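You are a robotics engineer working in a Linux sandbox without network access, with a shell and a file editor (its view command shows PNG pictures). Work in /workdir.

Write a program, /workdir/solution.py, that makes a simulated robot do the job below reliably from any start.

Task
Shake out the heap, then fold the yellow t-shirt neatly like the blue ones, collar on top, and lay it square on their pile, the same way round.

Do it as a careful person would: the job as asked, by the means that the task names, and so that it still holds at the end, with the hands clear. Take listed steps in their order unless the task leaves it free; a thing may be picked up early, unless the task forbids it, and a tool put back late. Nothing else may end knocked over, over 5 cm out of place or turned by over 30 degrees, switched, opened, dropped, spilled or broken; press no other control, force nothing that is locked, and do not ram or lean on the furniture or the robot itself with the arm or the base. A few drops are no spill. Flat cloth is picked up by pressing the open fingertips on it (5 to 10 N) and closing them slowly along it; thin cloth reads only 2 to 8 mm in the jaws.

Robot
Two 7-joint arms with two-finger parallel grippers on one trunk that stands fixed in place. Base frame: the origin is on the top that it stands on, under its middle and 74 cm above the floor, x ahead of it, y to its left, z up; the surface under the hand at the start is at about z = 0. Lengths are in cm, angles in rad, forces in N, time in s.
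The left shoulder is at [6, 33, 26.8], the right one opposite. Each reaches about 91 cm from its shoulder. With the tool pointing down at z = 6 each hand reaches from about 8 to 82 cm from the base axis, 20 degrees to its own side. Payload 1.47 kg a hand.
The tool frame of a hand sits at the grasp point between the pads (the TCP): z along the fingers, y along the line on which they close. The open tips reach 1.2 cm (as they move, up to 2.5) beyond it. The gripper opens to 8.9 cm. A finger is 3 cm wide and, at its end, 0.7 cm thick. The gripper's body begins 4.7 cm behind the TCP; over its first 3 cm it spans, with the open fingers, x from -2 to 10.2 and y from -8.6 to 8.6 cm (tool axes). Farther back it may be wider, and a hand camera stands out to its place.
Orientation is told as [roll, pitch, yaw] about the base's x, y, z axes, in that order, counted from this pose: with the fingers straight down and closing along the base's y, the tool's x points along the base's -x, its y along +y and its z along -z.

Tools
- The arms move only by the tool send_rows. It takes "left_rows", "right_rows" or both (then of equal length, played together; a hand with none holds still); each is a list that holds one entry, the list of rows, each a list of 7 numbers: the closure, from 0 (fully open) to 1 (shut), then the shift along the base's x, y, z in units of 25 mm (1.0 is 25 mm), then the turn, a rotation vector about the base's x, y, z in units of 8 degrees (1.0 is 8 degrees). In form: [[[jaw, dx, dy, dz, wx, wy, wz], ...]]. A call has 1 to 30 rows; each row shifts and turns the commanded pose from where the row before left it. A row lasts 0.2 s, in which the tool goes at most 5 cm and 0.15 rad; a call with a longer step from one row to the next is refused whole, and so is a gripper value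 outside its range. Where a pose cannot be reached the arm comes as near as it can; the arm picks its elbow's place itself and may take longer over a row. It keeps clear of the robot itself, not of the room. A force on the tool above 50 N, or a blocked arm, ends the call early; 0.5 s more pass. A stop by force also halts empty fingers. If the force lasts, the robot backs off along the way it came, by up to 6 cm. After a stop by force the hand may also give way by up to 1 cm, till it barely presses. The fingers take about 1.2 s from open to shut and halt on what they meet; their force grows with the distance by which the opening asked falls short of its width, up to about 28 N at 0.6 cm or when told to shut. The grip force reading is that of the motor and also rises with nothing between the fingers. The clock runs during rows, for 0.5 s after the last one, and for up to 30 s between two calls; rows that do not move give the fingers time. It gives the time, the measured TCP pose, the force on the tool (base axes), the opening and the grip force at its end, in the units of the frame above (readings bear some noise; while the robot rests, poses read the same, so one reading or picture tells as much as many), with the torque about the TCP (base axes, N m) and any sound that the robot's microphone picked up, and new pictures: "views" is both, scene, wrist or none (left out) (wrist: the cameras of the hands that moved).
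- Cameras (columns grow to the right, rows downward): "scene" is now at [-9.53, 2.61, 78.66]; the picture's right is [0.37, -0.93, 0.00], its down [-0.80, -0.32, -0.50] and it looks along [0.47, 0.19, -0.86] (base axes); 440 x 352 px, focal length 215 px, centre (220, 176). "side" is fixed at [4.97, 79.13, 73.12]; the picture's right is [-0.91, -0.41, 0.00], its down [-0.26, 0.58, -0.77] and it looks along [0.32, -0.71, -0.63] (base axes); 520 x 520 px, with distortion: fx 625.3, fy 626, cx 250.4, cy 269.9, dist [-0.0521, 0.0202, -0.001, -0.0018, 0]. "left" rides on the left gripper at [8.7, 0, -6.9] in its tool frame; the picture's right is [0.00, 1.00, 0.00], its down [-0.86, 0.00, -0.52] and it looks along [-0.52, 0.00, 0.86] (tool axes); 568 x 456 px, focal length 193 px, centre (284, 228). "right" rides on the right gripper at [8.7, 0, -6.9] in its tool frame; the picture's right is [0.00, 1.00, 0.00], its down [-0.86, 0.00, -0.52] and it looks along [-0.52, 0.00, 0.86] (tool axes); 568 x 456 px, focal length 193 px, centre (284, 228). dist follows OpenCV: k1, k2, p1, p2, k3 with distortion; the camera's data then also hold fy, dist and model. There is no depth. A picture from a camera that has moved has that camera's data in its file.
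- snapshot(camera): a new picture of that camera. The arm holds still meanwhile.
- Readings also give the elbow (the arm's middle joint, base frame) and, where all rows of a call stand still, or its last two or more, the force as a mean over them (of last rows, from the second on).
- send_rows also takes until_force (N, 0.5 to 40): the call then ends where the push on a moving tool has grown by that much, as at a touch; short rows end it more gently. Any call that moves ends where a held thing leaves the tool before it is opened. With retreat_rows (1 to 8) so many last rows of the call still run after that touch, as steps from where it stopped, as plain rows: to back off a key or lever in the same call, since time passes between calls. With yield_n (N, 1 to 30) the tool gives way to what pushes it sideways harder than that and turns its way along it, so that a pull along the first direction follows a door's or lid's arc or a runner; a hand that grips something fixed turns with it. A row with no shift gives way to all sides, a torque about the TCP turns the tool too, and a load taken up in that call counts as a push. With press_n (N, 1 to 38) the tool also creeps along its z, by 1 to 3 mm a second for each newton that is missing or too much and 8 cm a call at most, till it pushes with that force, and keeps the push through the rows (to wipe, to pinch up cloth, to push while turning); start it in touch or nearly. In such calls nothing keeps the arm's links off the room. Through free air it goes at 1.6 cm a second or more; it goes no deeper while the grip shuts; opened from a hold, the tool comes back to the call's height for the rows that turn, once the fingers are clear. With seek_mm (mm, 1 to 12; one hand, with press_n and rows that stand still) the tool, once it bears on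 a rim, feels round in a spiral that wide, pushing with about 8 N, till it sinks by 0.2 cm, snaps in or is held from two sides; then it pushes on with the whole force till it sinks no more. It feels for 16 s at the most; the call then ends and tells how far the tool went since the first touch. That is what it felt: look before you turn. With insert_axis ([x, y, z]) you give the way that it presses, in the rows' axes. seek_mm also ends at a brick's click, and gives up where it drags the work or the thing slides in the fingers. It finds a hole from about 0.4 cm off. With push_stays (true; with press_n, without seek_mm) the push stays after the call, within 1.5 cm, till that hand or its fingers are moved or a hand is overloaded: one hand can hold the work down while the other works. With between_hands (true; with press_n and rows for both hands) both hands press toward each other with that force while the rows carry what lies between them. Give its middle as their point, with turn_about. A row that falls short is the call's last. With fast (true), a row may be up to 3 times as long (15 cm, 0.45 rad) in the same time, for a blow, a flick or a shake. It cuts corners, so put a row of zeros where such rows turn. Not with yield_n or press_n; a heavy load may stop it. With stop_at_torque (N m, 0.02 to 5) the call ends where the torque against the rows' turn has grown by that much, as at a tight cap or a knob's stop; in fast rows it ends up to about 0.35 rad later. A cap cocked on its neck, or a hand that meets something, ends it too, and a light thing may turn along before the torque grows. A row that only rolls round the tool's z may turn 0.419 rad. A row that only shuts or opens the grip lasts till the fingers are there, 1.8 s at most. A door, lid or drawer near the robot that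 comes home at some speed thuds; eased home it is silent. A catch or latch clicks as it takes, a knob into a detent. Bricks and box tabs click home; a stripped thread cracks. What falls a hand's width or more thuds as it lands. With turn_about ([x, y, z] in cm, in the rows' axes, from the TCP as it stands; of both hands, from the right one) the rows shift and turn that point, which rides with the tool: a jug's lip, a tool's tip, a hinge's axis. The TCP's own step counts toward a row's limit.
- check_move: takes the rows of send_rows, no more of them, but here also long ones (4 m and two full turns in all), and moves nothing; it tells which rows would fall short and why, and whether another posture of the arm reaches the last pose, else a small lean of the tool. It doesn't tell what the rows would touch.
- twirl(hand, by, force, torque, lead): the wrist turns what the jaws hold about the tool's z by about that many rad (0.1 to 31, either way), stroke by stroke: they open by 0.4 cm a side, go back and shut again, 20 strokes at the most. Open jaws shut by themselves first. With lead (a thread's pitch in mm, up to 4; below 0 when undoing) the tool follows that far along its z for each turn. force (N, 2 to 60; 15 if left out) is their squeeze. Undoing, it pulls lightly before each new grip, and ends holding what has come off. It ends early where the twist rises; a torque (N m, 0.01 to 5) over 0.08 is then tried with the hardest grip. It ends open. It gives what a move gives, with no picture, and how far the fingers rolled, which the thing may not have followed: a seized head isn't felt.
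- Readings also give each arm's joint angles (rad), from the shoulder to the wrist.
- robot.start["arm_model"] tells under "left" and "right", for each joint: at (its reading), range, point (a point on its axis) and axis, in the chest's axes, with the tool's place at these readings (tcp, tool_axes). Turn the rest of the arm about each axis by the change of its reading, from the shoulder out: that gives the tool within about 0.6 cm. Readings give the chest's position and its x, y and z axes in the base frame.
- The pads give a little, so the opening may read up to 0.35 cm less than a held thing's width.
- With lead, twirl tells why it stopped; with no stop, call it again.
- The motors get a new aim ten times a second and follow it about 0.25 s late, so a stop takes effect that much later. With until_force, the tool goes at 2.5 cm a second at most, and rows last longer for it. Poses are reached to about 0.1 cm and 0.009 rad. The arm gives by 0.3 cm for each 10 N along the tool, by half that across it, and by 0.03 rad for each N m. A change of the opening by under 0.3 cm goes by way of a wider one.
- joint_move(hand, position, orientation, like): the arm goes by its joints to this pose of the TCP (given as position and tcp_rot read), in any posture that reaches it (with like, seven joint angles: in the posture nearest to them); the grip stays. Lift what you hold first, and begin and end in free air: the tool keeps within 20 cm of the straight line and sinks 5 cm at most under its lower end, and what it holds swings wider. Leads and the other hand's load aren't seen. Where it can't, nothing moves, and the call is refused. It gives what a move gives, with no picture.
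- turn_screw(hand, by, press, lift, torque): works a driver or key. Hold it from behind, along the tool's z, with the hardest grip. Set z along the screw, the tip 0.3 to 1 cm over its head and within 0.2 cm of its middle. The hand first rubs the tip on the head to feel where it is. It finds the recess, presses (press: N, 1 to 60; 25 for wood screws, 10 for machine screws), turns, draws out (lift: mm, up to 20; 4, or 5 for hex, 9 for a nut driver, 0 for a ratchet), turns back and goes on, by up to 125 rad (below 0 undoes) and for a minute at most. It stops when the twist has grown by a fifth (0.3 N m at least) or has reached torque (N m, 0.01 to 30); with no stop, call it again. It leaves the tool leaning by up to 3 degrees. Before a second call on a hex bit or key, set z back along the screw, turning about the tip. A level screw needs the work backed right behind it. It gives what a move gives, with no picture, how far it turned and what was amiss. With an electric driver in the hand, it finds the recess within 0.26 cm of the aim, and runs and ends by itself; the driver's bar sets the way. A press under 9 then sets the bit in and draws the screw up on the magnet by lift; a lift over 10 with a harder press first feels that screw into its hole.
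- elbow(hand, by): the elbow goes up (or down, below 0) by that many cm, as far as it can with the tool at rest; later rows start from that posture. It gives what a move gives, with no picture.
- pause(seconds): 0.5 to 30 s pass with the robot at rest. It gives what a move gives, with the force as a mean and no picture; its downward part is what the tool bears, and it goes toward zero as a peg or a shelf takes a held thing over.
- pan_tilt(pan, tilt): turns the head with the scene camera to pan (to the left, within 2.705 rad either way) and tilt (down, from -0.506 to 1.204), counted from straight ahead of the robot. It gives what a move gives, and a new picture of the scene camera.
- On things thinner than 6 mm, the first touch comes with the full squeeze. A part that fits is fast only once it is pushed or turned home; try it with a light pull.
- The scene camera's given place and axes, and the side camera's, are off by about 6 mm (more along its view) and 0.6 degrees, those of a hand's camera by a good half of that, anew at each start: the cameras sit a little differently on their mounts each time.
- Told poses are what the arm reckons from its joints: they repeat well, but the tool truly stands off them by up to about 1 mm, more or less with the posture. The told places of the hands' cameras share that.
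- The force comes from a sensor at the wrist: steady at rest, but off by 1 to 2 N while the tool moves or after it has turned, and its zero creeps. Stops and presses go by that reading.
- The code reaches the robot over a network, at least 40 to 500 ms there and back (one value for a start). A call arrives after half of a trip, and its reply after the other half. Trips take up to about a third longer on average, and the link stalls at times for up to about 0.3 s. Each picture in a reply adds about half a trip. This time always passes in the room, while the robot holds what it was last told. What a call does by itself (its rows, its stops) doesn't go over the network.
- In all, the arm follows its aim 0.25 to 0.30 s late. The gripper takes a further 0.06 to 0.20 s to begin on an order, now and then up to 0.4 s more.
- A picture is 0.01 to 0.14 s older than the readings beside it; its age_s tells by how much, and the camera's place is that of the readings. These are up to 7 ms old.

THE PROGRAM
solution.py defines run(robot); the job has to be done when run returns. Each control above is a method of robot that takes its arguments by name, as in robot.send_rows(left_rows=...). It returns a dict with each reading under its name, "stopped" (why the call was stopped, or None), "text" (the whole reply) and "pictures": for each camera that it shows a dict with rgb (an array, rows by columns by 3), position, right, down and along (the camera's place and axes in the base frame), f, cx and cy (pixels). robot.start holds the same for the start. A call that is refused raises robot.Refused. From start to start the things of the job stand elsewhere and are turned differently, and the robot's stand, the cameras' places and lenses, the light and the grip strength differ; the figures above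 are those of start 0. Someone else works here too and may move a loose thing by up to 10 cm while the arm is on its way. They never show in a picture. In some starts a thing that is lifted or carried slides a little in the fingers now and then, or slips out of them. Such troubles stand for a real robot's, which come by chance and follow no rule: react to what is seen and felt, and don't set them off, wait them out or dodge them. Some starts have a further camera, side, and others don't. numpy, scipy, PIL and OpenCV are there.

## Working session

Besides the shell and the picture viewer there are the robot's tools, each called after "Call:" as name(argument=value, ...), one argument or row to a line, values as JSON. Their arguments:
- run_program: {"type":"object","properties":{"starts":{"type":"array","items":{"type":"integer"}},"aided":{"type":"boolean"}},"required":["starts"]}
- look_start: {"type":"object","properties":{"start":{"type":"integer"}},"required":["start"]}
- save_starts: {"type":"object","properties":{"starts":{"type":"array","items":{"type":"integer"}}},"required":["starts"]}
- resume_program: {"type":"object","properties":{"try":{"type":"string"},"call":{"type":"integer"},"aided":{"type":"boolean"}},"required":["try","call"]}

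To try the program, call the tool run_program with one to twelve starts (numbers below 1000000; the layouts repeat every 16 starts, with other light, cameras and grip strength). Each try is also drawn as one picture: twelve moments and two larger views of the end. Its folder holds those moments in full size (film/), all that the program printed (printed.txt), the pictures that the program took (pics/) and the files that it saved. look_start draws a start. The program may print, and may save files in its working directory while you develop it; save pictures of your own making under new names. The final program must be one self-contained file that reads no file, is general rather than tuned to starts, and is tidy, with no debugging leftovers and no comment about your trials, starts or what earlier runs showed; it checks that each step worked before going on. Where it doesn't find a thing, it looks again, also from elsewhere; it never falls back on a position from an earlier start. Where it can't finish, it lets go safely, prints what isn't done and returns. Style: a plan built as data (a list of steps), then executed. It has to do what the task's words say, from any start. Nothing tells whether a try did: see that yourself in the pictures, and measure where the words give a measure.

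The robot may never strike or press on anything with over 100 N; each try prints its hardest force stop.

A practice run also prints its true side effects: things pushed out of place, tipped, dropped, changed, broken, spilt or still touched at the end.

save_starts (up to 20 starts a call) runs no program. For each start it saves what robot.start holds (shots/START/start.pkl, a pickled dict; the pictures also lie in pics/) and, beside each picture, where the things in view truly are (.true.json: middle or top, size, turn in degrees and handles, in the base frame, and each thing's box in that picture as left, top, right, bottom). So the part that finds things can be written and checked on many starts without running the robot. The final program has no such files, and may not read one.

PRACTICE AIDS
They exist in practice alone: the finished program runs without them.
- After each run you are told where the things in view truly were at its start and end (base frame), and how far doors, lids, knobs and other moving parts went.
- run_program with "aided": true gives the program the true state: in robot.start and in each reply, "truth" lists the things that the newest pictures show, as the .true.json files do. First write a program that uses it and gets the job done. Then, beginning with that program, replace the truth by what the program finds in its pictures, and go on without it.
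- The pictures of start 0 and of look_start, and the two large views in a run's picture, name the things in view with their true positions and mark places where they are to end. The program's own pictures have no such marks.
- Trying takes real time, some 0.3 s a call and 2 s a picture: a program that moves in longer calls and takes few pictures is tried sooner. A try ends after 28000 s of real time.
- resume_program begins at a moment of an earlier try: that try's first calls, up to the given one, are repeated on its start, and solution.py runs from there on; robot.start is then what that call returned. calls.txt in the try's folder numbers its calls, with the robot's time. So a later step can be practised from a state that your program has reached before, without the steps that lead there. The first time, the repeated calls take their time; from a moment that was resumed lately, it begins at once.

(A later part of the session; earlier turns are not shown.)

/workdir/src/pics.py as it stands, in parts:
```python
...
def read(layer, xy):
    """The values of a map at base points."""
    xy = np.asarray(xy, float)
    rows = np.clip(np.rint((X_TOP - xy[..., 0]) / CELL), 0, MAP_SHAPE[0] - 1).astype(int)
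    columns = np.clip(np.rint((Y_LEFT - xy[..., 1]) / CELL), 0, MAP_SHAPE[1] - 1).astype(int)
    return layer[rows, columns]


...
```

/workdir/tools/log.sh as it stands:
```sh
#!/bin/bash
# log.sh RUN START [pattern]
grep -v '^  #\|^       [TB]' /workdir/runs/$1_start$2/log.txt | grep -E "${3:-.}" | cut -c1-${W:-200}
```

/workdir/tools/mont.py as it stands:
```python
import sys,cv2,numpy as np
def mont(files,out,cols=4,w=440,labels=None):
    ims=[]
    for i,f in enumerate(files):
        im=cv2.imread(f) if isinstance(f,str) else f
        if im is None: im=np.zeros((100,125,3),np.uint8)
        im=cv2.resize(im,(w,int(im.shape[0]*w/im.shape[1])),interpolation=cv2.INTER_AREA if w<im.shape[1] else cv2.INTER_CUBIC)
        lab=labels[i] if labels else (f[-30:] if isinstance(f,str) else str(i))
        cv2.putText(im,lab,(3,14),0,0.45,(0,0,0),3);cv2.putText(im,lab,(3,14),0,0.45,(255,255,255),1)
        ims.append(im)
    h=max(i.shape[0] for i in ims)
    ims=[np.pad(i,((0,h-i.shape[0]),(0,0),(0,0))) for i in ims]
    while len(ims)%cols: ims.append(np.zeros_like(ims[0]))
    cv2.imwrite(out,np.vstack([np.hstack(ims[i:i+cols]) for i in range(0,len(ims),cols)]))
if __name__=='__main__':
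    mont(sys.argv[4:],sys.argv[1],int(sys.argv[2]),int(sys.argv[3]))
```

View /workdir/view/a.png

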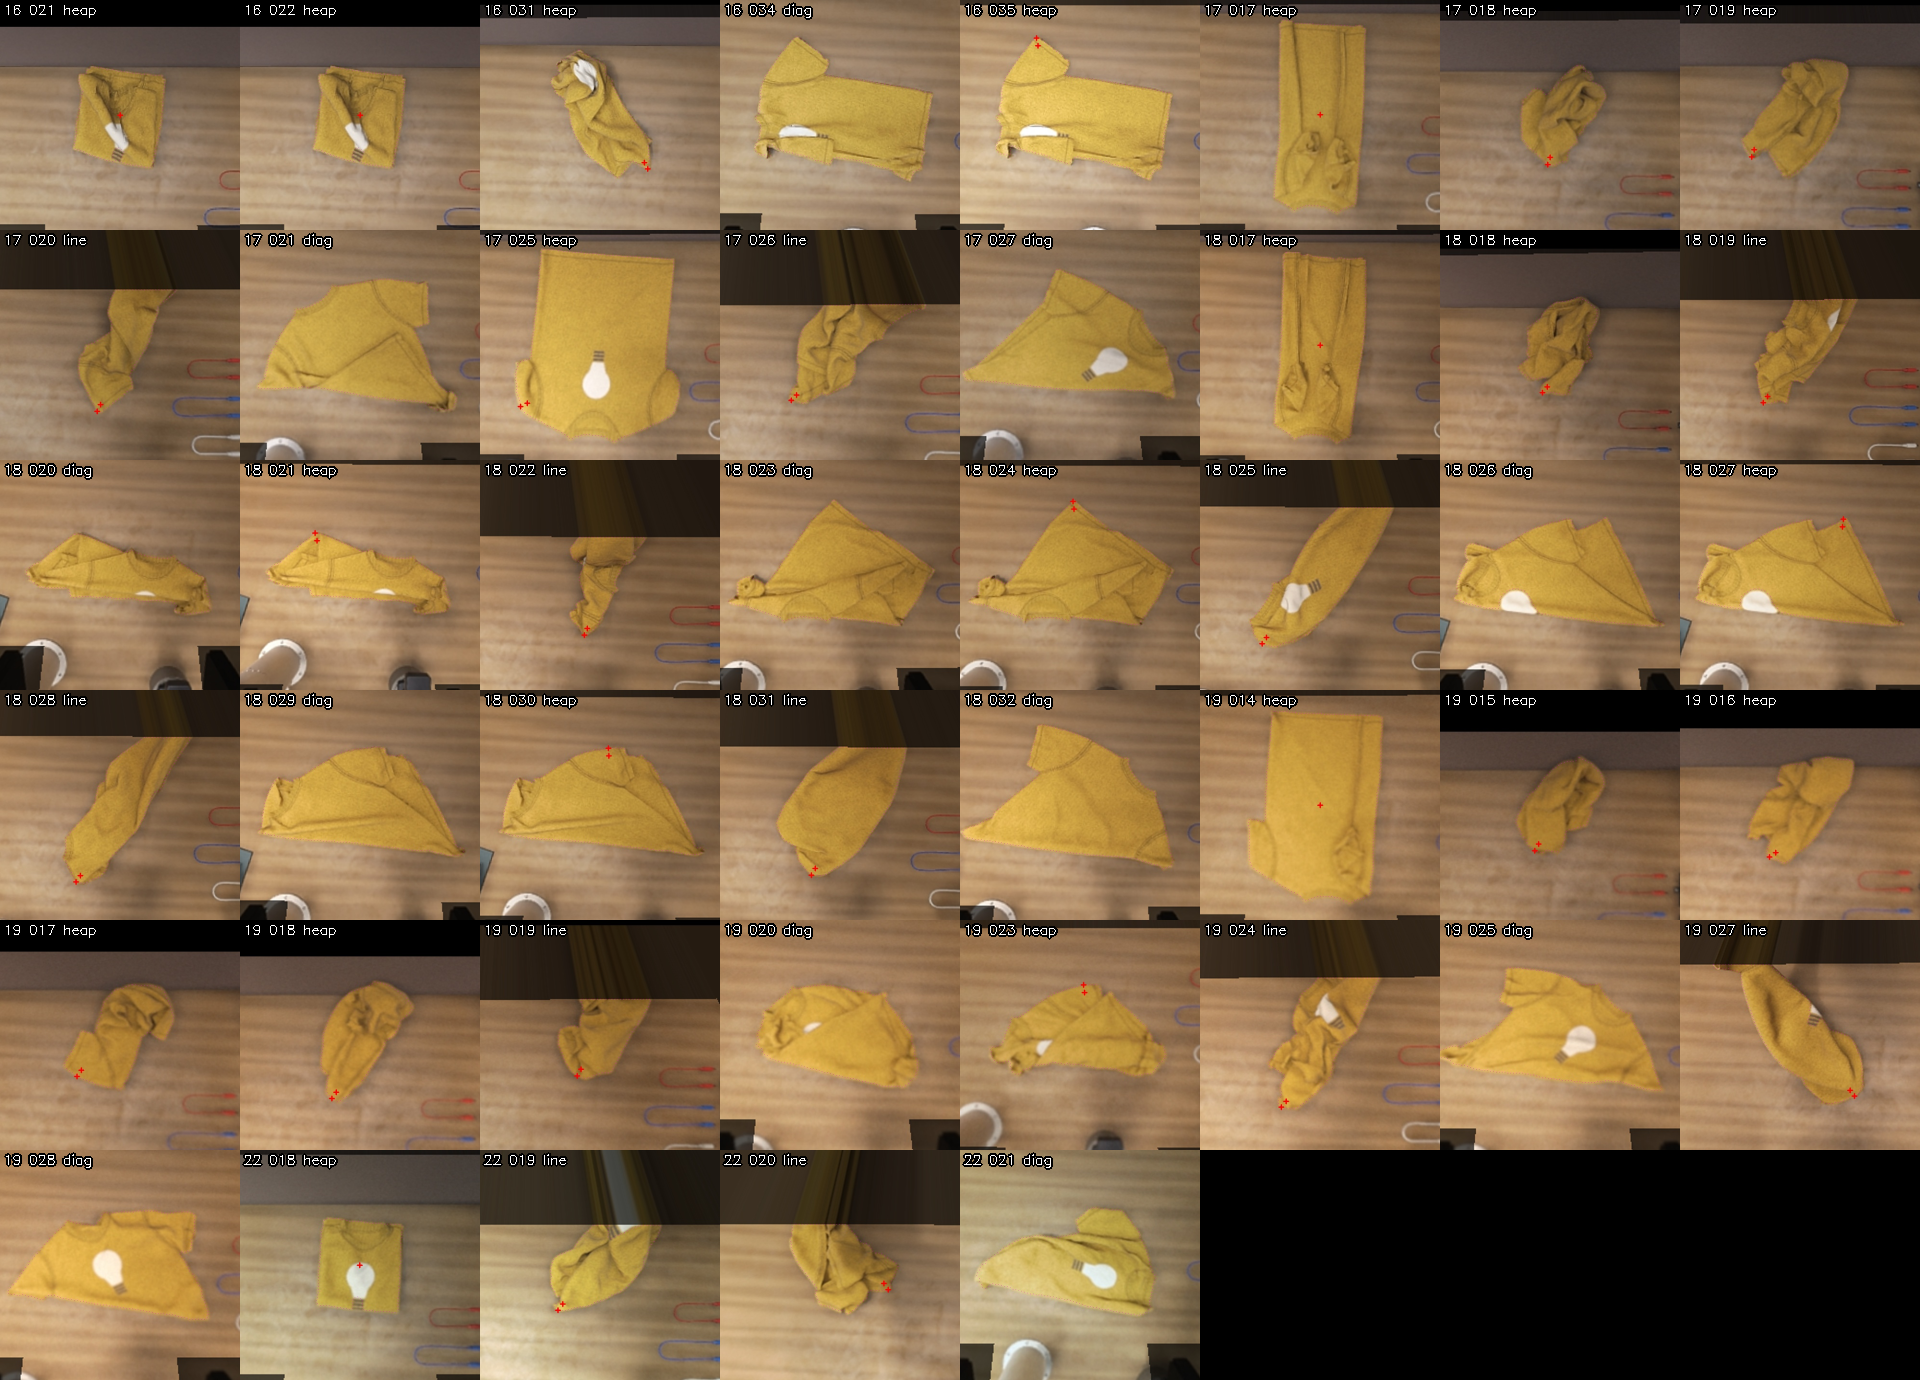

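```bash
cd /workdir; cat /tmp/pkz.py | head -30; sed -i 's/runs\/02[0-9\[\]-]*_/runs\/029_/' /tmp/pkz.py; cat tools/sheet.py | head -30
```

```text
import glob,pickle,sys
for f in sorted(glob.glob('/workdir/runs/02[3-7]_start*/v*_packet.pkl')+glob.glob('/workdir/runs/02[3-7]_start*/v*_strip.pkl')+glob.glob('/workdir/runs/02[3-7]_start*/v*_load.pkl')):
    p,t=pickle.load(open(f,'rb'))
    y=[x for x in t or [] if x['name']=='yellow t-shirt']
    if y: print(f.split('/')[3].replace('_start','/'),f.split('/')[4][1:-4],y[0]['top_z'],end=' | ')
print(); print(y[0])
import sys,glob,re; sys.path.insert(0,'/workdir/tools')
from mont import mont
# sheet.py RUN 'pattern,pattern' width [starts]
run=sys.argv[1]; pats=sys.argv[2].split(','); w=int(sys.argv[3]); cols=int(sys.argv[4]) if len(sys.argv)>4 else len(pats)
ds=sorted(glob.glob(f'/workdir/runs/{run}_start*'),key=lambda d:int(d.split('start')[1]))
if len(sys.argv)>5: ds=[d for d in ds if d.split('start')[1] in sys.argv[5].split(',')]
fs=[];ls=[]
for d in ds:
    for p in pats:
        every=p.endswith('+'); p=p.rstrip('+')
        g=sorted(glob.glob(f'{d}/v*{p}.jpg'))
        for f in (g if every else g[-1:] or ['none']): fs.append(f); ls.append(d.split('start')[1]+' '+f.split('/')[-1][1:-4])
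mont(fs,'/workdir/view/a.png',cols,w,ls)
```

```bash
cd /workdir; python3 /tmp/pkz.py | cut -c1-2500; python3 tools/sheet.py 029 'strip+,packet+,load' 320 6 20,21,22,23,24,27,29 2>/dev/null; echo done
```

```text
023/11 015_strip 4.0 | 023/11 016_packet 4.2 | 023/11 020_packet 4.2 | 023/11 021_load 8.4 | 023/11 022_load 8.4 | 023/11 023_load 8.3 | 023/11 024_load 8.3 | 023/12 014_strip 4.6 | 023/12 015_packet 4.2 | 023/12 020_packet 4.2 | 023/12 021_load 8.6 | 023/12 022_load 8.6 | 023/12 023_load 8.6 | 023/12 024_load 8.6 | 023/12 025_load 8.6 | 023/13 015_strip 4.3 | 023/13 016_packet 5.6 | 023/13 020_packet 5.6 | 023/13 021_load 9.1 | 023/13 022_load 9.1 | 023/13 023_load 9.0 | 023/13 024_load 9.0 | 023/13 025_load 9.0 | 023/13 026_load 8.7 | 023/13 027_load 8.8 | 023/7 015_strip 4.2 | 023/7 016_packet 4.6 | 023/7 020_packet 4.6 | 023/7 021_load 8.9 | 023/7 022_load 8.9 | 023/7 023_load 8.8 | 023/7 024_load 8.8 | 026/10 017_strip 3.6 | 026/10 018_packet 6.3 | 026/10 022_packet 6.3 | 026/10 023_packet 6.3 | 026/10 024_packet 6.3 | 026/10 025_packet 6.3 | 026/10 026_packet 6.3 | 026/10 027_packet 6.3 | 026/10 028_packet 6.3 | 026/10 029_packet 6.3 | 026/10 030_packet 6.3 | 026/10 031_packet 6.3 | 026/10 032_packet 6.3 | 026/10 033_packet 6.3 | 026/10 034_packet 6.3 | 026/10 035_packet 6.3 | 026/10 036_packet 6.3 | 026/10 037_packet 6.3 | 026/10 038_packet 6.3 | 026/10 039_packet 6.3 | 026/10 040_packet 6.3 | 026/10 041_packet 6.3 | 026/10 042_packet 6.3 | 026/10 043_packet 6.3 | 026/12 021_strip 3.6 | 026/13 012_strip 4.4 | 026/13 013_packet 4.3 | 026/13 017_packet 4.3 | 026/13 018_load 8.4 | 026/13 019_load 8.4 | 026/13 020_load 8.4 | 026/13 021_load 8.4 | 026/14 015_strip 4.2 | 026/14 016_packet 4.6 | 026/14 020_packet 4.6 | 026/14 021_load 9.0 | 026/14 022_load 9.0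 | 026/14 023_load 9.0 | 026/14 024_load 9.0 | 026/3 013_strip 3.5 | 026/3 014_packet 4.0 | 026/3 018_packet 4.0 | 026/3 019_load 8.4 | 026/3 020_load 8.4 | 026/3 021_load 8.4 | 026/3 022_load 8.4 | 026/4 014_strip 4.1 | 026/4 015_packet 5.3 | 026/4 019_packet 5.3 | 026/4 020_load 9.5 | 026/4 021_load 9.5 | 026/4 022_load 9.5 | 026/4 023_load 9.5 | 026/6 011_strip 3.8 | 026/6 012_packet 4.1 | 026/6 016_packet 4.1 | 026/6 017_load 8.3 | 026/6 018_load 8.3 | 026/6 019_load 8.3 | 026/6 020_load 8.3 | 026/7 014_strip 3.6 | 026/7 015_packet 4.4 | 026/7 019_packet 4.4 | 026/7 020_load 8.6 | 026/7 021_load 8.6 | 026/7 022_load 8.6 | 026/7 023_load 8.6 | 026/9 012_strip 3.2 | 026/9 013_packet 5.5 | 026/9 017_packet 5.5 | 026/9 018_load 9.4 | 026/9 019_load 9.4 | 026/9 020_load 9.4 | 026/9 021_load 9.4 | 027/0 013_strip 3.4 | 027/0 014_packet 3.7 | 027/0 017_packet 3.7 | 027/0 018_load 8.1 | 027/0 019_load 8.1
{'name': 'yellow t-shirt', 'centre': [10.8, 73.7, 6.3], 'corners': [[-2.2, 67.3, 6.9], [18.8, 60.6, 5.2], [25.0, 79.2, 6.3], [3.7, 86.6, 7.5]], 'top_z': 8.3, 'own_corners': [[22.4, 72.7, 6.0], [20.3, 67.6, 6.0], [10.5, 67.4, 6.0], [9.7, 79.7, 5.9]], 'lies_open': 0.27, 'neck': [22.3, 70.2, 5.7]}
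done
```

View /workdir/view/a.png

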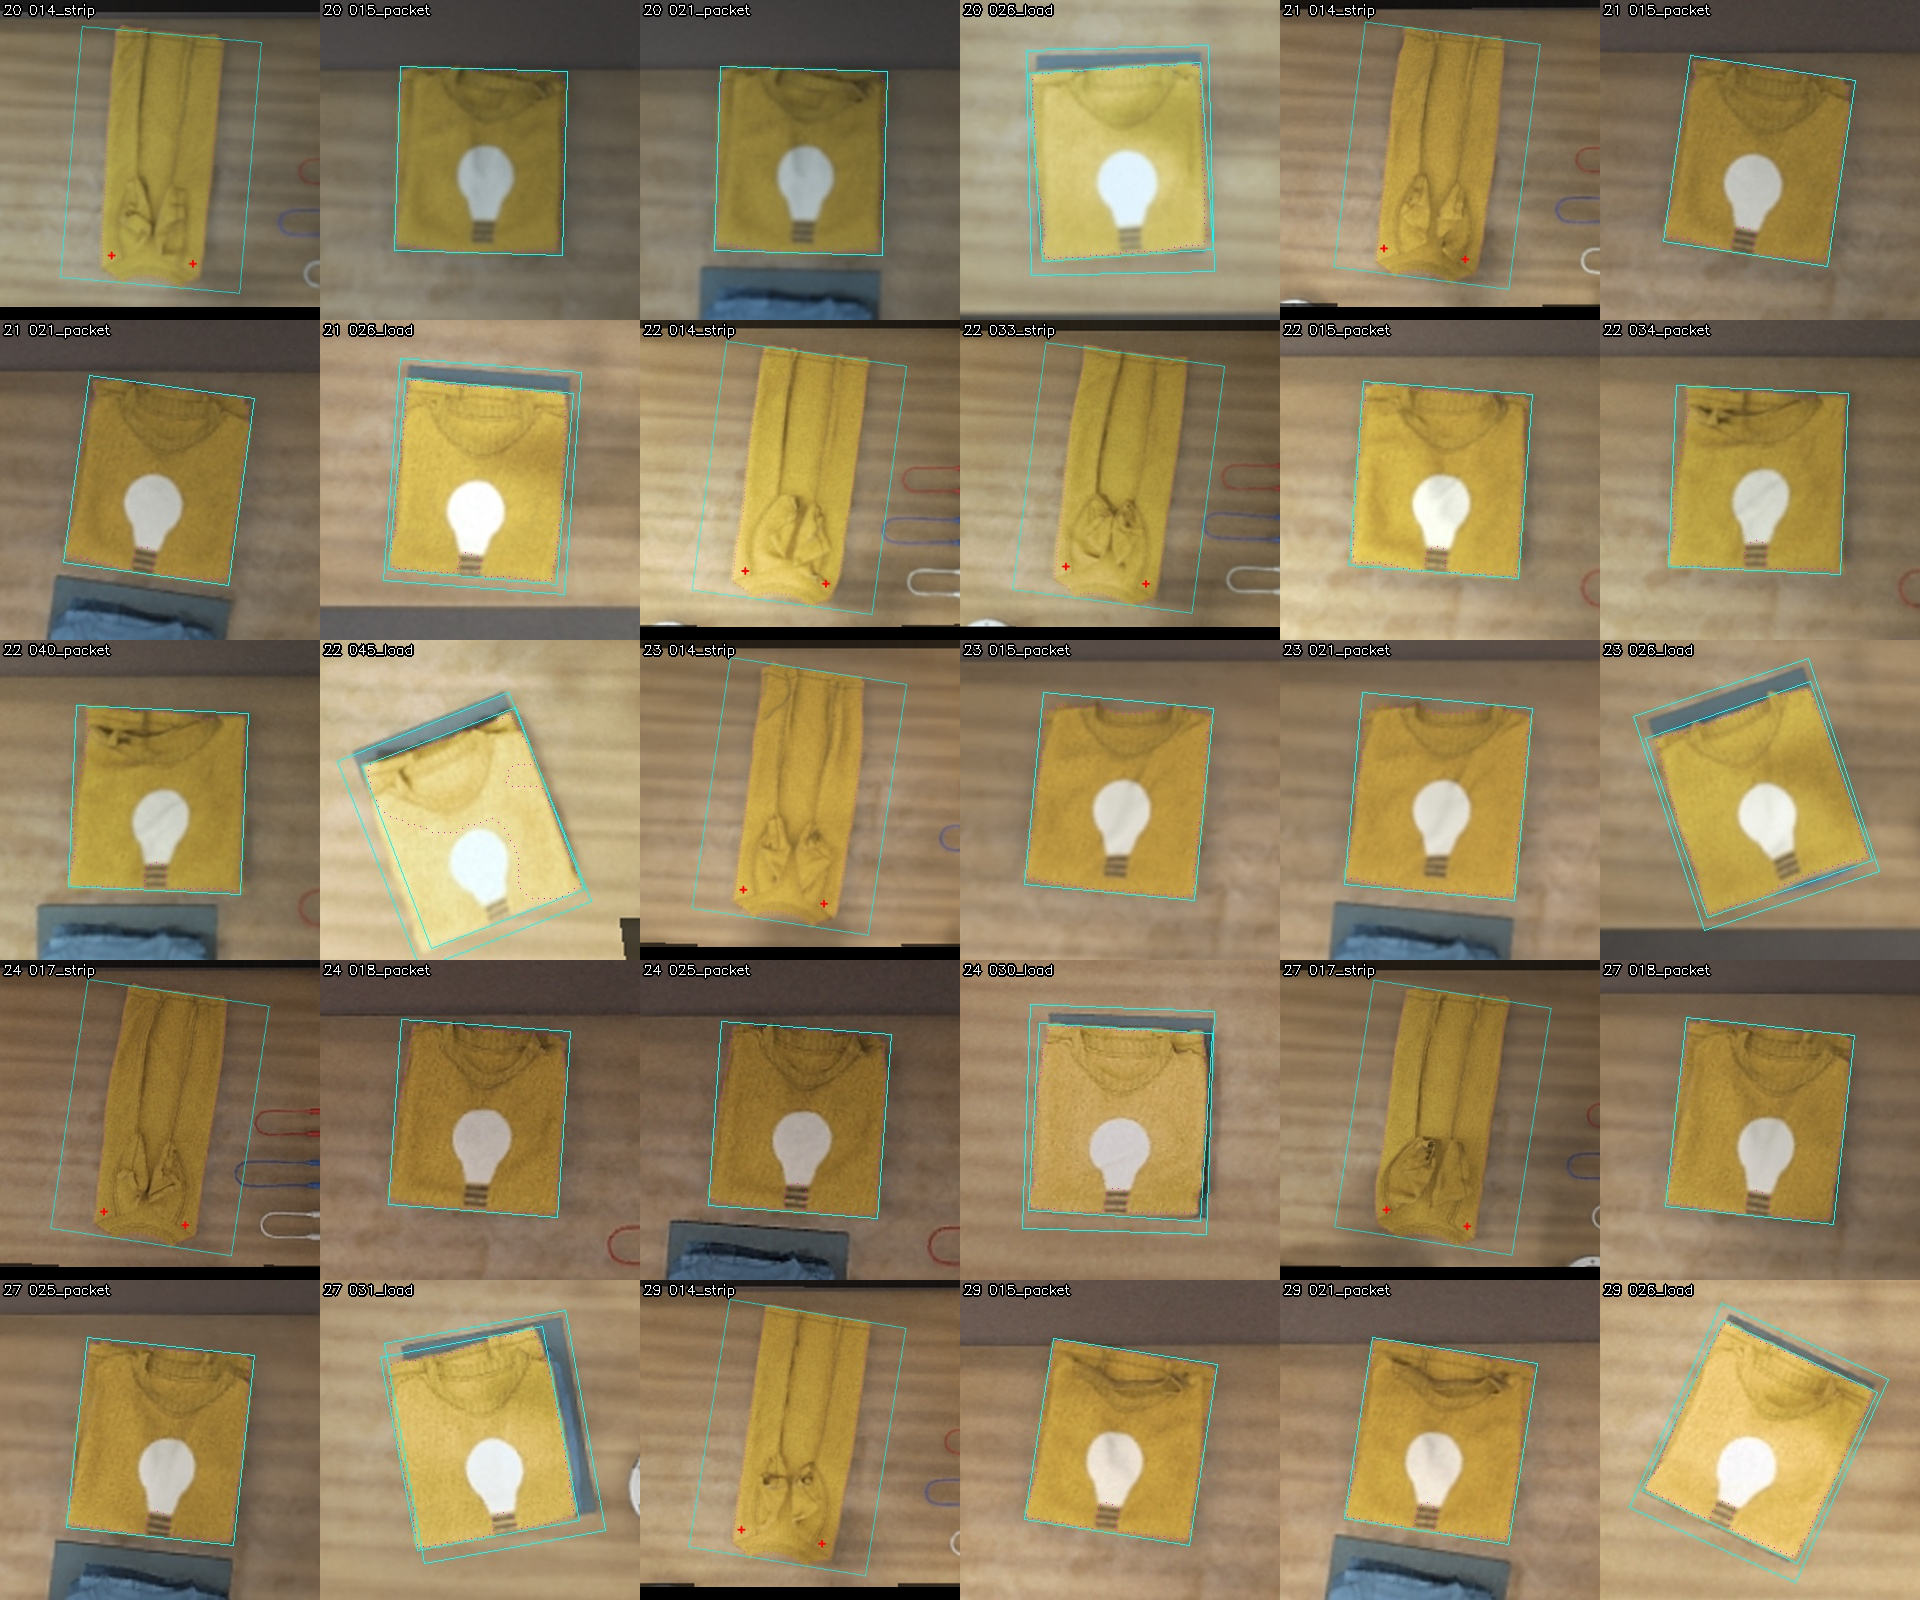

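```bash
cd /workdir; sed -i 's/02\[3-7\]/029/g' /tmp/pkz.py; python3 /tmp/pkz.py | head -1 | tr '|' '\n' | awk '{k=$1; a[k]=a[k]" "substr($2,5,2)":"$3} END{for(k in a) print k,a[k]}' | sort
```

```text
  :
029/16  st:3.0 pa:6.9
029/17  st:3.5
029/20  st:3.5 pa:4.8 pa:4.8 lo:8.5 lo:8.5 lo:8.5 lo:8.5 lo:8.5
029/21  st:3.7 pa:3.7 pa:3.7 lo:8.0 lo:8.0 lo:8.0 lo:8.0 lo:8.0
029/22  st:3.2 pa:3.9 st:3.9 pa:4.8 pa:4.8 lo:8.5 lo:8.5 lo:8.5 lo:8.5 lo:8.5
029/23  st:3.8 pa:4.4 pa:4.4 lo:8.2 lo:8.2 lo:8.2 lo:8.2 lo:8.2
029/24  st:3.0 pa:4.6 pa:4.6 lo:8.9 lo:8.9 lo:8.9 lo:8.9 lo:8.9
029/27  st:3.5 pa:3.6 pa:3.6 lo:8.4 lo:8.4 lo:8.4 lo:8.4 lo:8.4 lo:8.4
029/29  st:5.0 pa:4.2 pa:4.2 lo:8.4 lo:8.4 lo:8.4 lo:8.4 lo:8.4
```

```bash
cd /workdir; W=260 tools/log.sh 029 22 'JUDGE packet|^packet|^load' | head -20; echo; W=200 tools/log.sh 029 27 'JUDGE packet|^packet|^load|^push |^pile|  B |STEP (lay it on|see that it|put|bring)|SETBACK' | tail -48
```

```text
packet <53.8 5.6 -4.4deg 23.1x21.3> 0.95
JUDGE packet 0 {'t is too long or short': 0.7, ' is too wide or narrow': 0.08, 'ed shirt is not square': 0.48, 'r is not in the middle': 0.2, 'olded shirt is creased': 1.13}
packet <53.9 5.5 -2.6deg 22.7x21.5> 0.934
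JUDGE packet 1 {'t is too long or short': 0.93, ' is too wide or narrow': 0.08, 'ed shirt is not square': 0.63, 'r is not in the middle': 0.28, 'olded shirt is creased': 0.24}
packet <53.9 5.5 -2.6deg 22.7x21.6> 0.935
loaded <25.7 9.6 0.0deg 29.0x22.8> <26.5 9.0 -0.8deg 23.8x21.6>
load <0.2 -0.5 -0.8deg 23.8x21.6>
JUDGE packet 1 {'t is too long or short': 0.26, ' is too wide or narrow': 0.07, 'ed shirt is not square': 0.51, 'r is not in the middle': 0.03, 'olded shirt is creased': 0.26, 'hirt lies off the pile': 0.56, 'the shirt lies askew': 0.11}
loaded <25.6 9.6 0.0deg 29.2x22.8> <26.4 9.0 -1.3deg 23.8x21.5>
loaded <39.2 10.4 7.0deg 29.5x22.9> <39.9 10.0 5.3deg 23.9x21.5>
loaded <14.3 76.0 21.8deg 26.9x23.1> <14.2 74.8 21.0deg 24.2x20.6>
loaded <14.3 76.0 21.8deg 26.8x23.0> <14.1 74.7 21.0deg 24.3x20.6>

pile <13.4 58.2 10.7deg 28.0x23.0> <13.4 57.8 10.6deg 23.2x20.3>
SETBACK lay it out by the sleeves stopped in row 4 (right hand): the held thing left the tool; the commanded pose is now the measured one
STEP see that it lies flat @96 r1062
STEP see that it is folded neatly @143 r1373
packet <52.8 -5.6 -6.2deg 23.8x21.1> 0.952
JUDGE packet 0 {'t is too long or short': 0.26, ' is too wide or narrow': 0.09, 'ed shirt is not square': 0.46, 'r is not in the middle': 0.85, 'olded shirt is creased': 0.45}
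STEP bring the pile up to it @149 r1381
pile <13.4 58.2 10.7deg 27.9x22.9> <13.3 58.0 10.3deg 23.2x20.3>
push plan 3.56 [19.  +4.2j  1.5-65.7j  0.  +0.j ] [-0.34  0.05  0.  ]
push (19+4.2j) -0.34 (-15.5+1j) 1.72
pile <31.6 62.3 -9.0deg 28.1x23.0> <31.5 62.3 -9.5deg 23.1x20.4>
push plan 2.46 [0.  +0.j  2.1-65.2j 0.  +0.j ] [0.   0.05 0.  ]
push (2.1-65.2j) 0.05 (-0.5+13j) 2.31
pile <25.2 0.9 -7.9deg 28.0x23.1> <24.8 -0.4 -9.5deg 23.0x20.3>
push plan 1.53 [0. +0.j  0.2-3.5j 0. +0.j ] [0.   0.03 0.  ]
push (0.2-3.5j) 0.03 (-2.7+13j) 0.91
pile <25.0 -2.0 -6.3deg 28.0x23.1> <24.6 -3.2 -8.1deg 23.0x20.3>
STEP lay it on the pile @169 r1441
packet <52.8 -5.6 -6.2deg 23.9x21.1> 0.951
STEP see that it lies square on the pile @179 r1576
loaded <25.9 -2.1 -6.5deg 26.2x23.2> <24.7 -2.8 -5.2deg 24.3x21.5>
load <0.1 0.4 2.9deg 24.3x21.5>
JUDGE packet 0 {'t is too long or short': 0.01, ' is too wide or narrow': 0.12, 'ed shirt is not square': 0.49, 'r is not in the middle': 0.63, 'olded shirt is creased': 0.44, 'hirt lies off the pile'
STEP put the pile back @182 r1581
loaded <25.9 -2.1 -6.5deg 26.2x23.2> <24.7 -2.8 -5.2deg 24.3x21.5>
push plan 3.01 [  0.  +0.j    4.9+58.3j -19.  +4.2j] [0.   0.13 0.17]
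push (4.9+58.3j) 0.13 (-0.5-13j) 1.92
loaded <32.3 54.3 2.0deg 27.8x24.3> <32.3 56.2 2.4deg 24.6x20.6>
push plan 2.28 [  0. +3.j  -18.5+2.9j   0. +0.j ] [0.   0.15 0.  ]
push 3j 0.0 (-0-13j) 1.3
loaded <32.3 57.7 1.4deg 27.7x24.3> <32.3 59.5 1.4deg 24.6x20.6>
push plan 1.25 [  0. +0.j  -18.7+2.5j   0. +0.j ] [0.   0.16 0.  ]
push (-18.7+2.5j) 0.16 (15.5+0.1j) 0.71
loaded <13.9 58.5 10.0deg 27.8x24.3> <13.6 60.2 11.0deg 24.6x20.7>
STEP see that it still lies on the pile @201 r1688
loaded <13.8 58.4 10.3deg 27.9x24.3> <13.5 60.2 10.8deg 24.6x20.6>
```

```bash
cd /workdir; sed -n '/STEP bring the pile/,$p' runs/029_start27/log.txt | grep -vE '^(push plan|station|gap|hover|JUDGE)' | cut -c1-150 | awk '!(/^       /&&seen[$0]++)' | head -90
```

```text
STEP bring the pile up to it @149 r1381
  #150 r1384 t332.8  L[13.1 58.2 46.6] F[-2.2 -2.5 -5.7] o8.89 j7 -0.1 ez40 R[32.0 -18.2 40.8] F[0.2 -0.3 -0.2] o8.89 j7 0.8 ez52
  #151 r1385 t335.3  L[13.2 58.2 46.6] F[-2.6 -2.7 -5.3] o8.89 j7 -1.4 ez54 R[32.0 -18.3 40.8] F[0.1 -0.3 -0.1] o8.89 j7 0.8 ez52
elbow left 1.8
  #152 r1386 t336.7  L[13.1 58.2 46.7] F[-2.8 -2.4 -5.5] o8.89 j7 -1.4 ez54 R[32.0 -18.3 40.8] F[0.3 0.0 -0.5] o8.89 j7 1.1 ez54
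elbow right 0.62
       T [64.7 -2.4 1.4] [64.4 -11.1 1.6] [46.9 -12.1 0.8] [49.1 -0.3 0.8] n[62.7 -8.8 0.6] 0.28 3.6
       B fold 13.1 57.6 4.0 12.0
       B fold 14.2 58.9 1.9 10.0
pile <13.4 58.2 10.7deg 27.9x22.9> <13.3 58.0 10.3deg 23.2x20.3>
push (19+4.2j) -0.34 (-15.5+1j) 1.72
  #154 r1391 t342.1  L[-4.2 55.9 12.8] F[-2.2 -2.4 -5.8] o8.89 j7 -1.7 ez52 R[32.0 -18.3 40.8] F[0.0 0.0 -0.1] o8.89 j7 1.1 ez54
  #155 r1394 t347.1  L[-4.2 56.0 1.9] F[-0.4 0.2 0.5] o8.89 j7 -1.8 ez56 R[32.0 -18.3 40.8] F[0.3 -0.1 -0.3] o8.89 j7 1.1 ez54
  #156 r1399 t352.7  L[14.8 66.5 14.9] F[-0.2 0.1 0.1] o8.89 j7 -1.5 ez56 R[32.0 -18.3 40.8] F[-0.3 0.3 -0.1] o8.89 j7 1.1 ez54
  #157 r1401 t355.9  L[32.0 62.8 46.7] F[-0.4 0.0 -0.1] o8.89 j7 -0.9 ez56 R[32.0 -18.2 40.8] F[0.1 -0.4 -0.3] o8.89 j7 1.1 ez54
       B fold 31.2 62.0 4.0 -7.0
       B fold 32.2 61.6 1.9 -10.0
pile <31.6 62.3 -9.0deg 28.1x23.0> <31.5 62.3 -9.5deg 23.1x20.4>
push (2.1-65.2j) 0.05 (-0.5+13j) 2.31
  #159 r1407 t361.3  L[33.5 77.6 12.9] F[0.4 0.3 1.3] o8.89 j7 0.3 ez52 R[32.0 -18.2 40.8] F[-0.1 -0.1 -0.1] o8.89 j7 1.1 ez54
  #160 r1410 t366.3  L[33.5 77.6 1.9] F[0.0 -0.4 -0.3] o8.89 j7 0.3 ez49 R[32.0 -18.2 40.8] F[-0.2 -0.2 -0.1] o8.89 j7 1.1 ez54
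  #161 r1420 t373.0  L[26.9 20.6 2.1] F[1.0 8.7 9.4] o9.0 j7 1.4 ez56 R[32.0 -18.2 40.8] F[-0.2 0.0 -0.1] o8.89 j7 1.1 ez54
  #162 r1423 t376.4  L[26.2 12.7 14.8] F[0.1 0.4 -0.1] o8.89 j7 1.7 ez51 R[32.0 -18.2 40.8] F[-0.2 0.1 0.0] o8.89 j7 1.1 ez54
  #163 r1425 t379.6  L[24.8 -2.5 46.7] F[-0.7 -0.5 -1.0] o8.89 j7 1.0 ez56 R[32.0 -44.9 40.8] F[-0.1 0.2 0.1] o8.89 j7 0.5 ez53
       B fold 24.5 -0.6 4.0 -8.0
       B fold 25.4 -1.2 1.9 -11.0
pile <25.2 0.9 -7.9deg 28.0x23.1> <24.8 -0.4 -9.5deg 23.0x20.3>
push (0.2-3.5j) 0.03 (-2.7+13j) 0.91
  #165 r1431 t385.4  L[24.8 16.3 12.8] F[0.1 0.9 0.9] o8.89 j7 -1.1 ez52 R[32.0 -44.8 40.8] F[-0.1 0.0 0.0] o8.89 j7 0.5 ez53
  #166 r1436 t390.4  L[24.8 16.3 1.8] F[-0.1 0.0 -0.2] o8.89 j7 -1.2 ez57 R[32.0 -44.8 40.8] F[-0.3 -0.1 -0.1] o8.89 j7 0.5 ez53
  #167 r1438 t393.5  L[24.2 12.9 14.9] F[-0.4 -0.3 0.0] o8.89 j7 -0.9 ez53 R[32.0 -44.8 40.8] F[-0.3 0.0 -0.1] o8.89 j7 0.5 ez53
  #168 r1440 t396.7  L[24.9 -2.5 46.7] F[-0.9 -0.9 -1.7] o8.89 j7 1.0 ez56 R[32.0 -44.8 40.8] F[0.0 -0.2 -0.2] o8.89 j7 0.5 ez53
       B fold 24.3 -3.5 4.0 -7.0
       B fold 25.2 -4.0 1.9 -9.0
pile <25.0 -2.0 -6.3deg 28.0x23.1> <24.6 -3.2 -8.1deg 23.0x20.3>
STEP lay it on the pile @169 r1441
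  #170 r1443 t398.9  L[43.9 -5.0 44.6] F[-1.2 -0.8 -1.8] o8.89 j7 0.9 ez55 R[32.0 -47.4 40.8] F[0.1 -0.1 0.0] o8.89 j7 0.4 ez54
packet <52.8 -5.6 -6.2deg 23.9x21.1> 0.951
  #172 r1447 t402.1  L[43.2 3.6 15.7] F[-0.3 -0.4 -0.7] o4.28 j7 2.2 ez55 R[41.5 -12.8 15.8] F[-0.2 -0.2 -0.1] o4.25 j7 2.0 ez56
       B pile 25.3 -2.1 0.5 -6.0
  #174 r1450 t403.4  L[43.3 3.5 4.9] F[0.2 -0.4 -0.4] o4.28 j7 2.3 ez53 R[41.5 -12.9 5.0] F[0.0 0.2 -0.4] o4.25 j7 2.1 ez55
  #175 r1463 t404.9  L[43.7 3.4 2.9] F[2.6 0.8 8.8] o4.43 j7 2.3 ez52 R[41.9 -12.8 2.9] F[2.0 -0.6 9.5] o4.36 j7 2.2 ez54
  #176 r1497 t407.7  L[45.2 3.1 3.2] F[-2.6 -0.2 11.0] o0.76 j7 2.3 ez52 R[43.4 -12.6 3.2] F[-2.9 0.9 9.6] o0.79 j7 2.2 ez54
  #177 r1555 t412.5  L[16.4 6.3 9.1] F[0.1 -1.2 -0.7] o0.76 j7 2.3 ez55 R[13.9 -10.1 9.3] F[0.7 0.4 -0.1] o0.76 j7 2.4 ez51
  #178 r1569 t413.9  L[16.4 6.3 9.1] F[-0.6 -0.7 -0.7] o3.56 j7 2.3 ez55 R[14.0 -10.1 9.3] F[-0.1 0.2 -0.3] o3.53 j7 2.4 ez51
  #179 r1576 t415.1  L[16.4 6.3 18.2] F[-0.1 -0.6 -0.6] o3.56 j7 2.3 ez52 R[14.0 -10.1 18.3] F[0.1 0.1 -0.2] o3.56 j7 2.4 ez48
STEP see that it lies square on the pile @179 r1576
  #180 r1579 t418.1  L[24.8 -1.9 46.6] F[-1.0 -1.0 -1.8] o8.89 j7 1.1 ez56 R[32.0 -44.2 40.9] F[0.0 0.1 -0.3] o8.86 j7 0.7 ez51
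  #181 r1580 t419.6  L[24.8 -1.9 46.7] F[-1.5 -1.0 -2.0] o8.89 j7 1.1 ez56 R[32.0 -44.1 40.8] F[0.1 -0.2 -0.2] o8.86 j7 0.4 ez54
elbow right 0.6
       T [36.7 0.5 6.4] [36.6 -7.8 7.4] [19.0 -9.2 5.9] [21.1 2.6 5.9] n[34.2 -5.7 5.7] 0.29 8.4
loaded <25.9 -2.1 -6.5deg 26.2x23.2> <24.7 -2.8 -5.2deg 24.3x21.5>
load <0.1 0.4 2.9deg 24.3x21.5>
STEP put the pile back @182 r1581
  #183 r1582 t420.9  L[24.8 -1.9 46.7] F[-1.3 -1.0 -2.2] o8.89 j7 1.1 ez56 R[32.0 -44.1 40.8] F[0.1 -0.2 -0.1] o8.86 j7 0.4 ez54
loaded <25.9 -2.1 -6.5deg 26.2x23.2> <24.7 -2.8 -5.2deg 24.3x21.5>
push (4.9+58.3j) 0.13 (-0.5-13j) 1.92
  #185 r1588 t426.8  L[22.8 -17.0 12.8] F[-0.1 -0.2 0.2] o8.89 j7 -0.3 ez52 R[32.0 -44.1 40.8] F[-0.2 -0.2 -0.4] o8.86 j7 0.4 ez54
  #186 r1590 t431.8  L[22.9 -16.9 1.8] F[-0.1 -0.1 0.1] o8.89 j7 -0.2 ez48 R[32.0 -44.1 40.8] F[-0.1 0.1 0.0] o8.86 j7 0.4 ez54
  #187 r1634 t438.4  L[32.4 40.5 2.1] F[0.3 -9.2 8.6] o8.93 j7 -1.5 ez56 R[32.0 -44.1 40.8] F[-0.1 0.2 0.1] o8.86 j7 0.4 ez54
  #188 r1642 t441.0  L[32.6 40.7 14.8] F[0.0 -0.4 -0.8] o8.89 j7 -1.5 ez54 R[32.0 -44.1 40.8] F[-0.2 0.0 0.2] o8.86 j7 0.4 ez54
  #189 r1644 t444.2  L[32.5 56.0 46.6] F[-1.9 -0.6 -2.0] o8.89 j7 -0.6 ez56 R[32.0 -18.0 40.8] F[-0.2 0.0 -0.4] o8.86 j7 0.9 ez53
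       T [43.3 61.8 6.2] [44.7 53.4 7.2] [27.5 48.8 5.9] [27.4 60.8 5.9] n[41.9 55.1 5.7] 0.28 8.4
       B fold 31.4 54.1 4.0 4.0
       B fold 32.6 54.3 1.9 2.0
loaded <32.3 54.3 2.0deg 27.8x24.3> <32.3 56.2 2.4deg 24.6x20.6>
push 3j 0.0 (-0-13j) 1.3
  #191 r1650 t448.9  L[32.8 39.2 12.7] F[-0.7 0.5 -0.1] o8.89 j7 1.3 ez54 R[32.0 -18.1 40.8] F[0.0 0.1 -0.1] o8.86 j7 0.9 ez53
  #192 r1653 t453.8  L[32.8 39.2 1.8] F[0.5 -0.5 0.4] o8.89 j7 1.5 ez56 R[32.0 -18.1 40.8] F[-0.5 0.0 0.0] o8.86 j7 0.9 ez53
  #193 r1660 t456.9  L[32.7 42.2 14.7] F[0.0 -0.2 0.1] o8.89 j7 1.2 ez53 R[32.0 -18.1 40.8] F[-0.4 0.1 -0.2] o8.86 j7 0.9 ez53
  #194 r1662 t460.2  L[31.9 57.3 46.6] F[-0.8 -1.0 -1.5] o8.89 j7 -0.7 ez56 R[32.0 -18.1 40.8] F[0.1 0.2 0.0] o8.86 j7 0.9 ez53
       T [43.2 65.1 6.2] [44.6 56.8 7.2] [27.4 52.2 5.9] [27.4 64.3 5.9] n[41.8 58.5 5.7] 0.28 8.4
       B fold 31.4 57.5 4.0 4.0
       B fold 32.5 57.7 1.9 2.0
loaded <32.3 57.7 1.4deg 27.7x24.3> <32.3 59.5 1.4deg 24.6x20.6>
push (-18.7+2.5j) 0.16 (15.5+0.1j) 0.71
  #196 r1666 t464.1  L[50.1 58.2 12.7] F[-0.3 -1.6 -2.1] o8.89 j7 -0.5 ez53 R[32.0 -18.1 40.8] F[-0.2 0.0 -0.3] o8.86 j7 0.9 ez53
  #197 r1669 t469.1  L[50.1 58.2 1.8] F[0.2 0.5 -0.1] o8.89 j7 -0.5 ez50 R[32.0 -18.1 40.8] F[-0.4 -0.2 -0.3] o8.86 j7 0.9 ez53
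  #198 r1685 t473.9  L[31.0 61.6 14.7] F[-0.1 0.4 -0.5] o8.89 j7 -0.5 ez57 R[32.0 -18.1 40.8] F[-0.3 0.2 -0.1] o8.86 j7 0.9 ez53
  #199 r1686 t476.3  L[13.2 58.2 46.5] F[-0.9 0.6 -0.1] o8.89 j7 -0.9 ez52 R[32.0 -18.1 40.8] F[-0.2 0.3 -0.2] o8.86 j7 0.9 ez53
  #200 r1687 t477.6  L[13.2 58.2 46.6] F[-0.7 0.8 0.4] o8.89 j7 -1.2 ez53 R[32.0 -18.1 40.8] F[-0.3 0.0 0.1] o8.86 j7 0.9 ez53
elbow left 0.61
       T [23.6 67.3 6.2] [26.3 59.3 7.2] [9.9 52.2 5.9] [8.1 64.1 5.9] n[23.2 60.5 5.7] 0.29 8.4
       B fold 13.0 58.1 4.0 12.0
       B fold 14.2 58.8 1.9 10.0
loaded <13.9 58.5 10.0deg 27.8x24.3> <13.6 60.2 11.0deg 24.6x20.7>
STEP see that it still lies on the pile @201 r1688
  #202 r1689 t478.7  L[13.6 58.5 46.6] F[-0.8 0.7 0.3] o8.89 j7 -1.1 ez53 R[32.0 -18.1 40.8] F[-0.1 -0.1 -0.2] o8.86 j7 0.9 ez53
loaded <13.8 58.4 10.3deg 27.9x24.3> <13.5 60.2 10.8deg 24.6x20.6>
```

```bash
cd /workdir; cat > /tmp/pz.py <<'E'
import glob,re
for f in sorted(glob.glob('runs/02[3-9]_start*/log.txt')):
    L=open(f).read().split('\n'); out=[]
    for i,l in enumerate(L):
        if l.startswith('push ') and not l.startswith('push plan'):
            rows=[]
            for m in L[i+1:i+9]:
                if m.startswith(('pile','loaded','push')): break
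                g=re.search(r't[\d.]+ (.*?) ?L\[(\S+) (\S+) (\S+)\] F\[(\S+) (\S+) (\S+)\]',m)
                if g and float(g[4])<4: rows.append(f"{g[4]}/{float(g[7]):.0f}{'!' if g[1].strip() else ''}")
            out.append(','.join(rows))
    if out: print(f[5:-8].replace('_start','/'),' | '.join(out))
E
python3 /tmp/pz.py
```

```text
023/11 1.8/-0 | 1.8/0,1.8/0 | 1.7/0,1.7/0 | 1.7/0
023/12 2.3/0 | 1.7/0 | 1.8/0,2.1/1 | 1.8/0,2.3/-0 | 2.3/1! | 1.9/-0
023/13 1.8/0 | 1.8/-0,1.8/-0 | 1.9/0,1.9/-1 | 1.8/0 | 1.8/0 |  | 2.3/1!
023/7 1.7/0 | 1.7/-1,1.7/0 | 1.7/-0,1.7/2 | 1.7/0
026/10 1.8/-0 | 1.7/-0
026/13 1.8/0 | 1.8/0,2.3/-0 | 1.8/0,1.8/0 | 1.7/-0
026/14 1.7/0 | 1.6/-0,1.6/0 | 1.6/0,2.1/-0 | 1.6/-0
026/3 1.5/-0 | 1.6/-0,2.0/0 | 1.6/0,2.5/0 | 1.5/0
026/4 1.5/0 | 1.5/0,1.4/0 | 1.5/0,1.5/0 | 1.4/1
026/6 1.8/0 | 1.7/0,1.7/2 | 1.8/0 | 1.8/0,1.8/-0
026/7 1.8/-0 | 1.7/0,1.7/1 | 1.8/0,1.7/0 | 1.7/0
026/9 1.6/-0 | 1.7/0,1.6/1 | 1.6/0,2.1/0 | 2.0/-0
027/0 2.0/-0,1.7/-0 | 1.6/0,1.6/1
027/10 1.9/-0 | 1.8/0 | 1.9/1 | 1.9/0
027/11 1.6/0 | 1.7/0 | 1.7/-0,1.6/0 | 1.6/0,1.6/1 | 1.6/0
027/14 1.5/-0 | 1.6/-0,2.0/-0 | 1.6/-0 | 1.6/-0
027/15 1.8/0 | 1.9/0 | 1.8/-0 | 1.7/-0
027/8 1.8/0 | 1.8/-0 | 2.3/0 | 2.0/-0 | 2.1/0 | 1.7/0 | 1.8/0 | 2.5/1! | 2.5/1! | 2.1/-0 | 1.6/0 | 1.8/-0 | 2.5/1! | 2.5/1! | 2.4/1! | 2.5/0! | 2.5/1! | 2.4/1! | 2.5/1! | 2.5/1! | 2.5/2! | 2.5/1! | 2.5/1! | 2.4/1! | 2.4/1! | 2.4/1! | 2.5/1! | 2.4/1! | 2.5/1! | 2.5/0! | 2.5/1! | 2.4/1! | 2.5/1! | 2.4/1! | 2.5/1! | 2.5/1! | 2.5/0! | 2.5/0! | 2.5/1! | 2.5/1! | 2.4/1! | 2.5/1! | 2.5/1! | 2.5/1! | 2.4/0! | 2.5/0! | 2.4/1! | 2.5/1! | 2.4/1! | 2.5/1! | 2.5/0! | 2.5/1! | 2.4/0! | 2.5/0! | 2.5/0! | 2.5/1! | 2.4/1! | 2.5/1! | 2.5/0! | 2.5/1! | 2.5/1! | 2.5/1! | 2.5/1! | 2.4/1! | 2.5/1! | 2.4/1! | 2.5/1! | 2.5/1! | 2.5/1! | 2.5/0! |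 2.5/1! | 2.5/1! | 2.4/1! | 2.4/1! | 2.5/1! | 2.5/0! | 2.5/1! | 2.5/1! | 2.4/1! | 2.5/1! | 2.5/1! | 2.5/1! | 2.5/1! | 2.5/0! | 2.5/1! | 2.5/1! | 2.4/2! | 2.5/0! | 2.5/1! | 2.5/1! | 2.4/1! | 2.5/1! | 2.5/1! | 2.5/1! | 2.5/1! | 2.5/1! | 2.5/1! | 2.4/1! | 2.5/1! | 2.5/1! | 2.5/1! | 2.5/1! | 2.4/1! | 2.5/1! | 2.5/1! | 2.5/1! | 2.4/0! | 2.5/1! | 2.5/1! | 2.5/1! | 2.4/1! | 2.5/1! | 2.4/1! | 2.4/1! | 2.5/1! | 2.5/2! | 2.5/1! | 2.5/1! | 2.4/1! | 2.4/1! | 2.5/1! | 2.5/1! | 2.5/1! | 2.5/1! | 2.4/1! | 2.5/1! | 2.5/1! | 2.5/1! | 2.5/0! | 2.5/0! | 2.4/2! | 2.5/1! | 2.4/1! | 2.4/1! | 2.5/1! | 2.5/1! | 2.4/1! | 2.5/1! | 2.4/1! | 2.5/1! | 2.5/1! | 2.5/1! | 2.5/1! | 2.5/1! | 2.4/1! | 2.5/-0! | 2.5/1! | 2.5/1! | 2.5/1! | 2.5/0! | 2.4/1! | 2.5/1! | 2.5/0! | 2.5/0! | 2.5/2! | 2.5/1! | 2.5/1! | 2.5/1! | 2.5/1! | 2.5/1! | 2.5/1! | 2.4/1! | 2.5/1! | 2.5/1! | 2.5/1! | 2.5/1! | 2.4/1! | 2.5/-0! | 2.5/1! | 2.5/1! | 2.4/1! | 2.5/1! | 2.5/1! | 2.5/1! | 2.5/1! | 2.5/1! | 2.5/1! | 2.4/0! | 2.5/2! | 2.4/1! | 2.5/1! | 2.4/1! | 2.5/1! | 2.5/-0! | 2.5/1! | 2.4/1! | 2.5/1! | 2.5/1! | 2.5/1! | 2.5/0! | 2.5/2! | 2.5/1! | 2.5/0! | 2.5/1! | 2.4/1! | 2.5/1! | 2.5/1! | 2.5/0! | 2.4/1! | 2.5/1! | 2.5/1! | 2.4/1! | 2.5/1! | 2.5/1! | 2.4/1! | 2.5/2! | 2.5/1! | 
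027/9 1.7/0 | 1.6/0,1.5/-1 | 1.6/-0,1.5/1 | 1.6/0
029/20 1.7/0 | 1.7/-0,1.6/-0 | 1.6/0,1.7/-0 | 1.6/-0
029/21 1.6/0 | 1.5/0,1.6/2 | 1.6/0,1.6/-0 | 1.6/0
029/22 1.8/0 | 1.7/-0,1.8/0 | 1.8/0 | 1.8/0,1.8/0
029/23 1.7/0 | 1.7/0,1.7/0 | 1.7/-0,1.7/0 | 1.6/-0
029/24 1.8/-0 | 1.7/0 | 1.9/0,2.2/-0 | 1.7/0,1.7/2 | 1.6/-0
029/27 1.9/0 | 1.9/-0,2.1/9 | 1.8/-0 | 1.8/0,2.1/9 | 1.8/0 | 1.8/-0
029/29 1.7/-0 | 1.7/-0 | 1.8/0 | 1.6/-0
```

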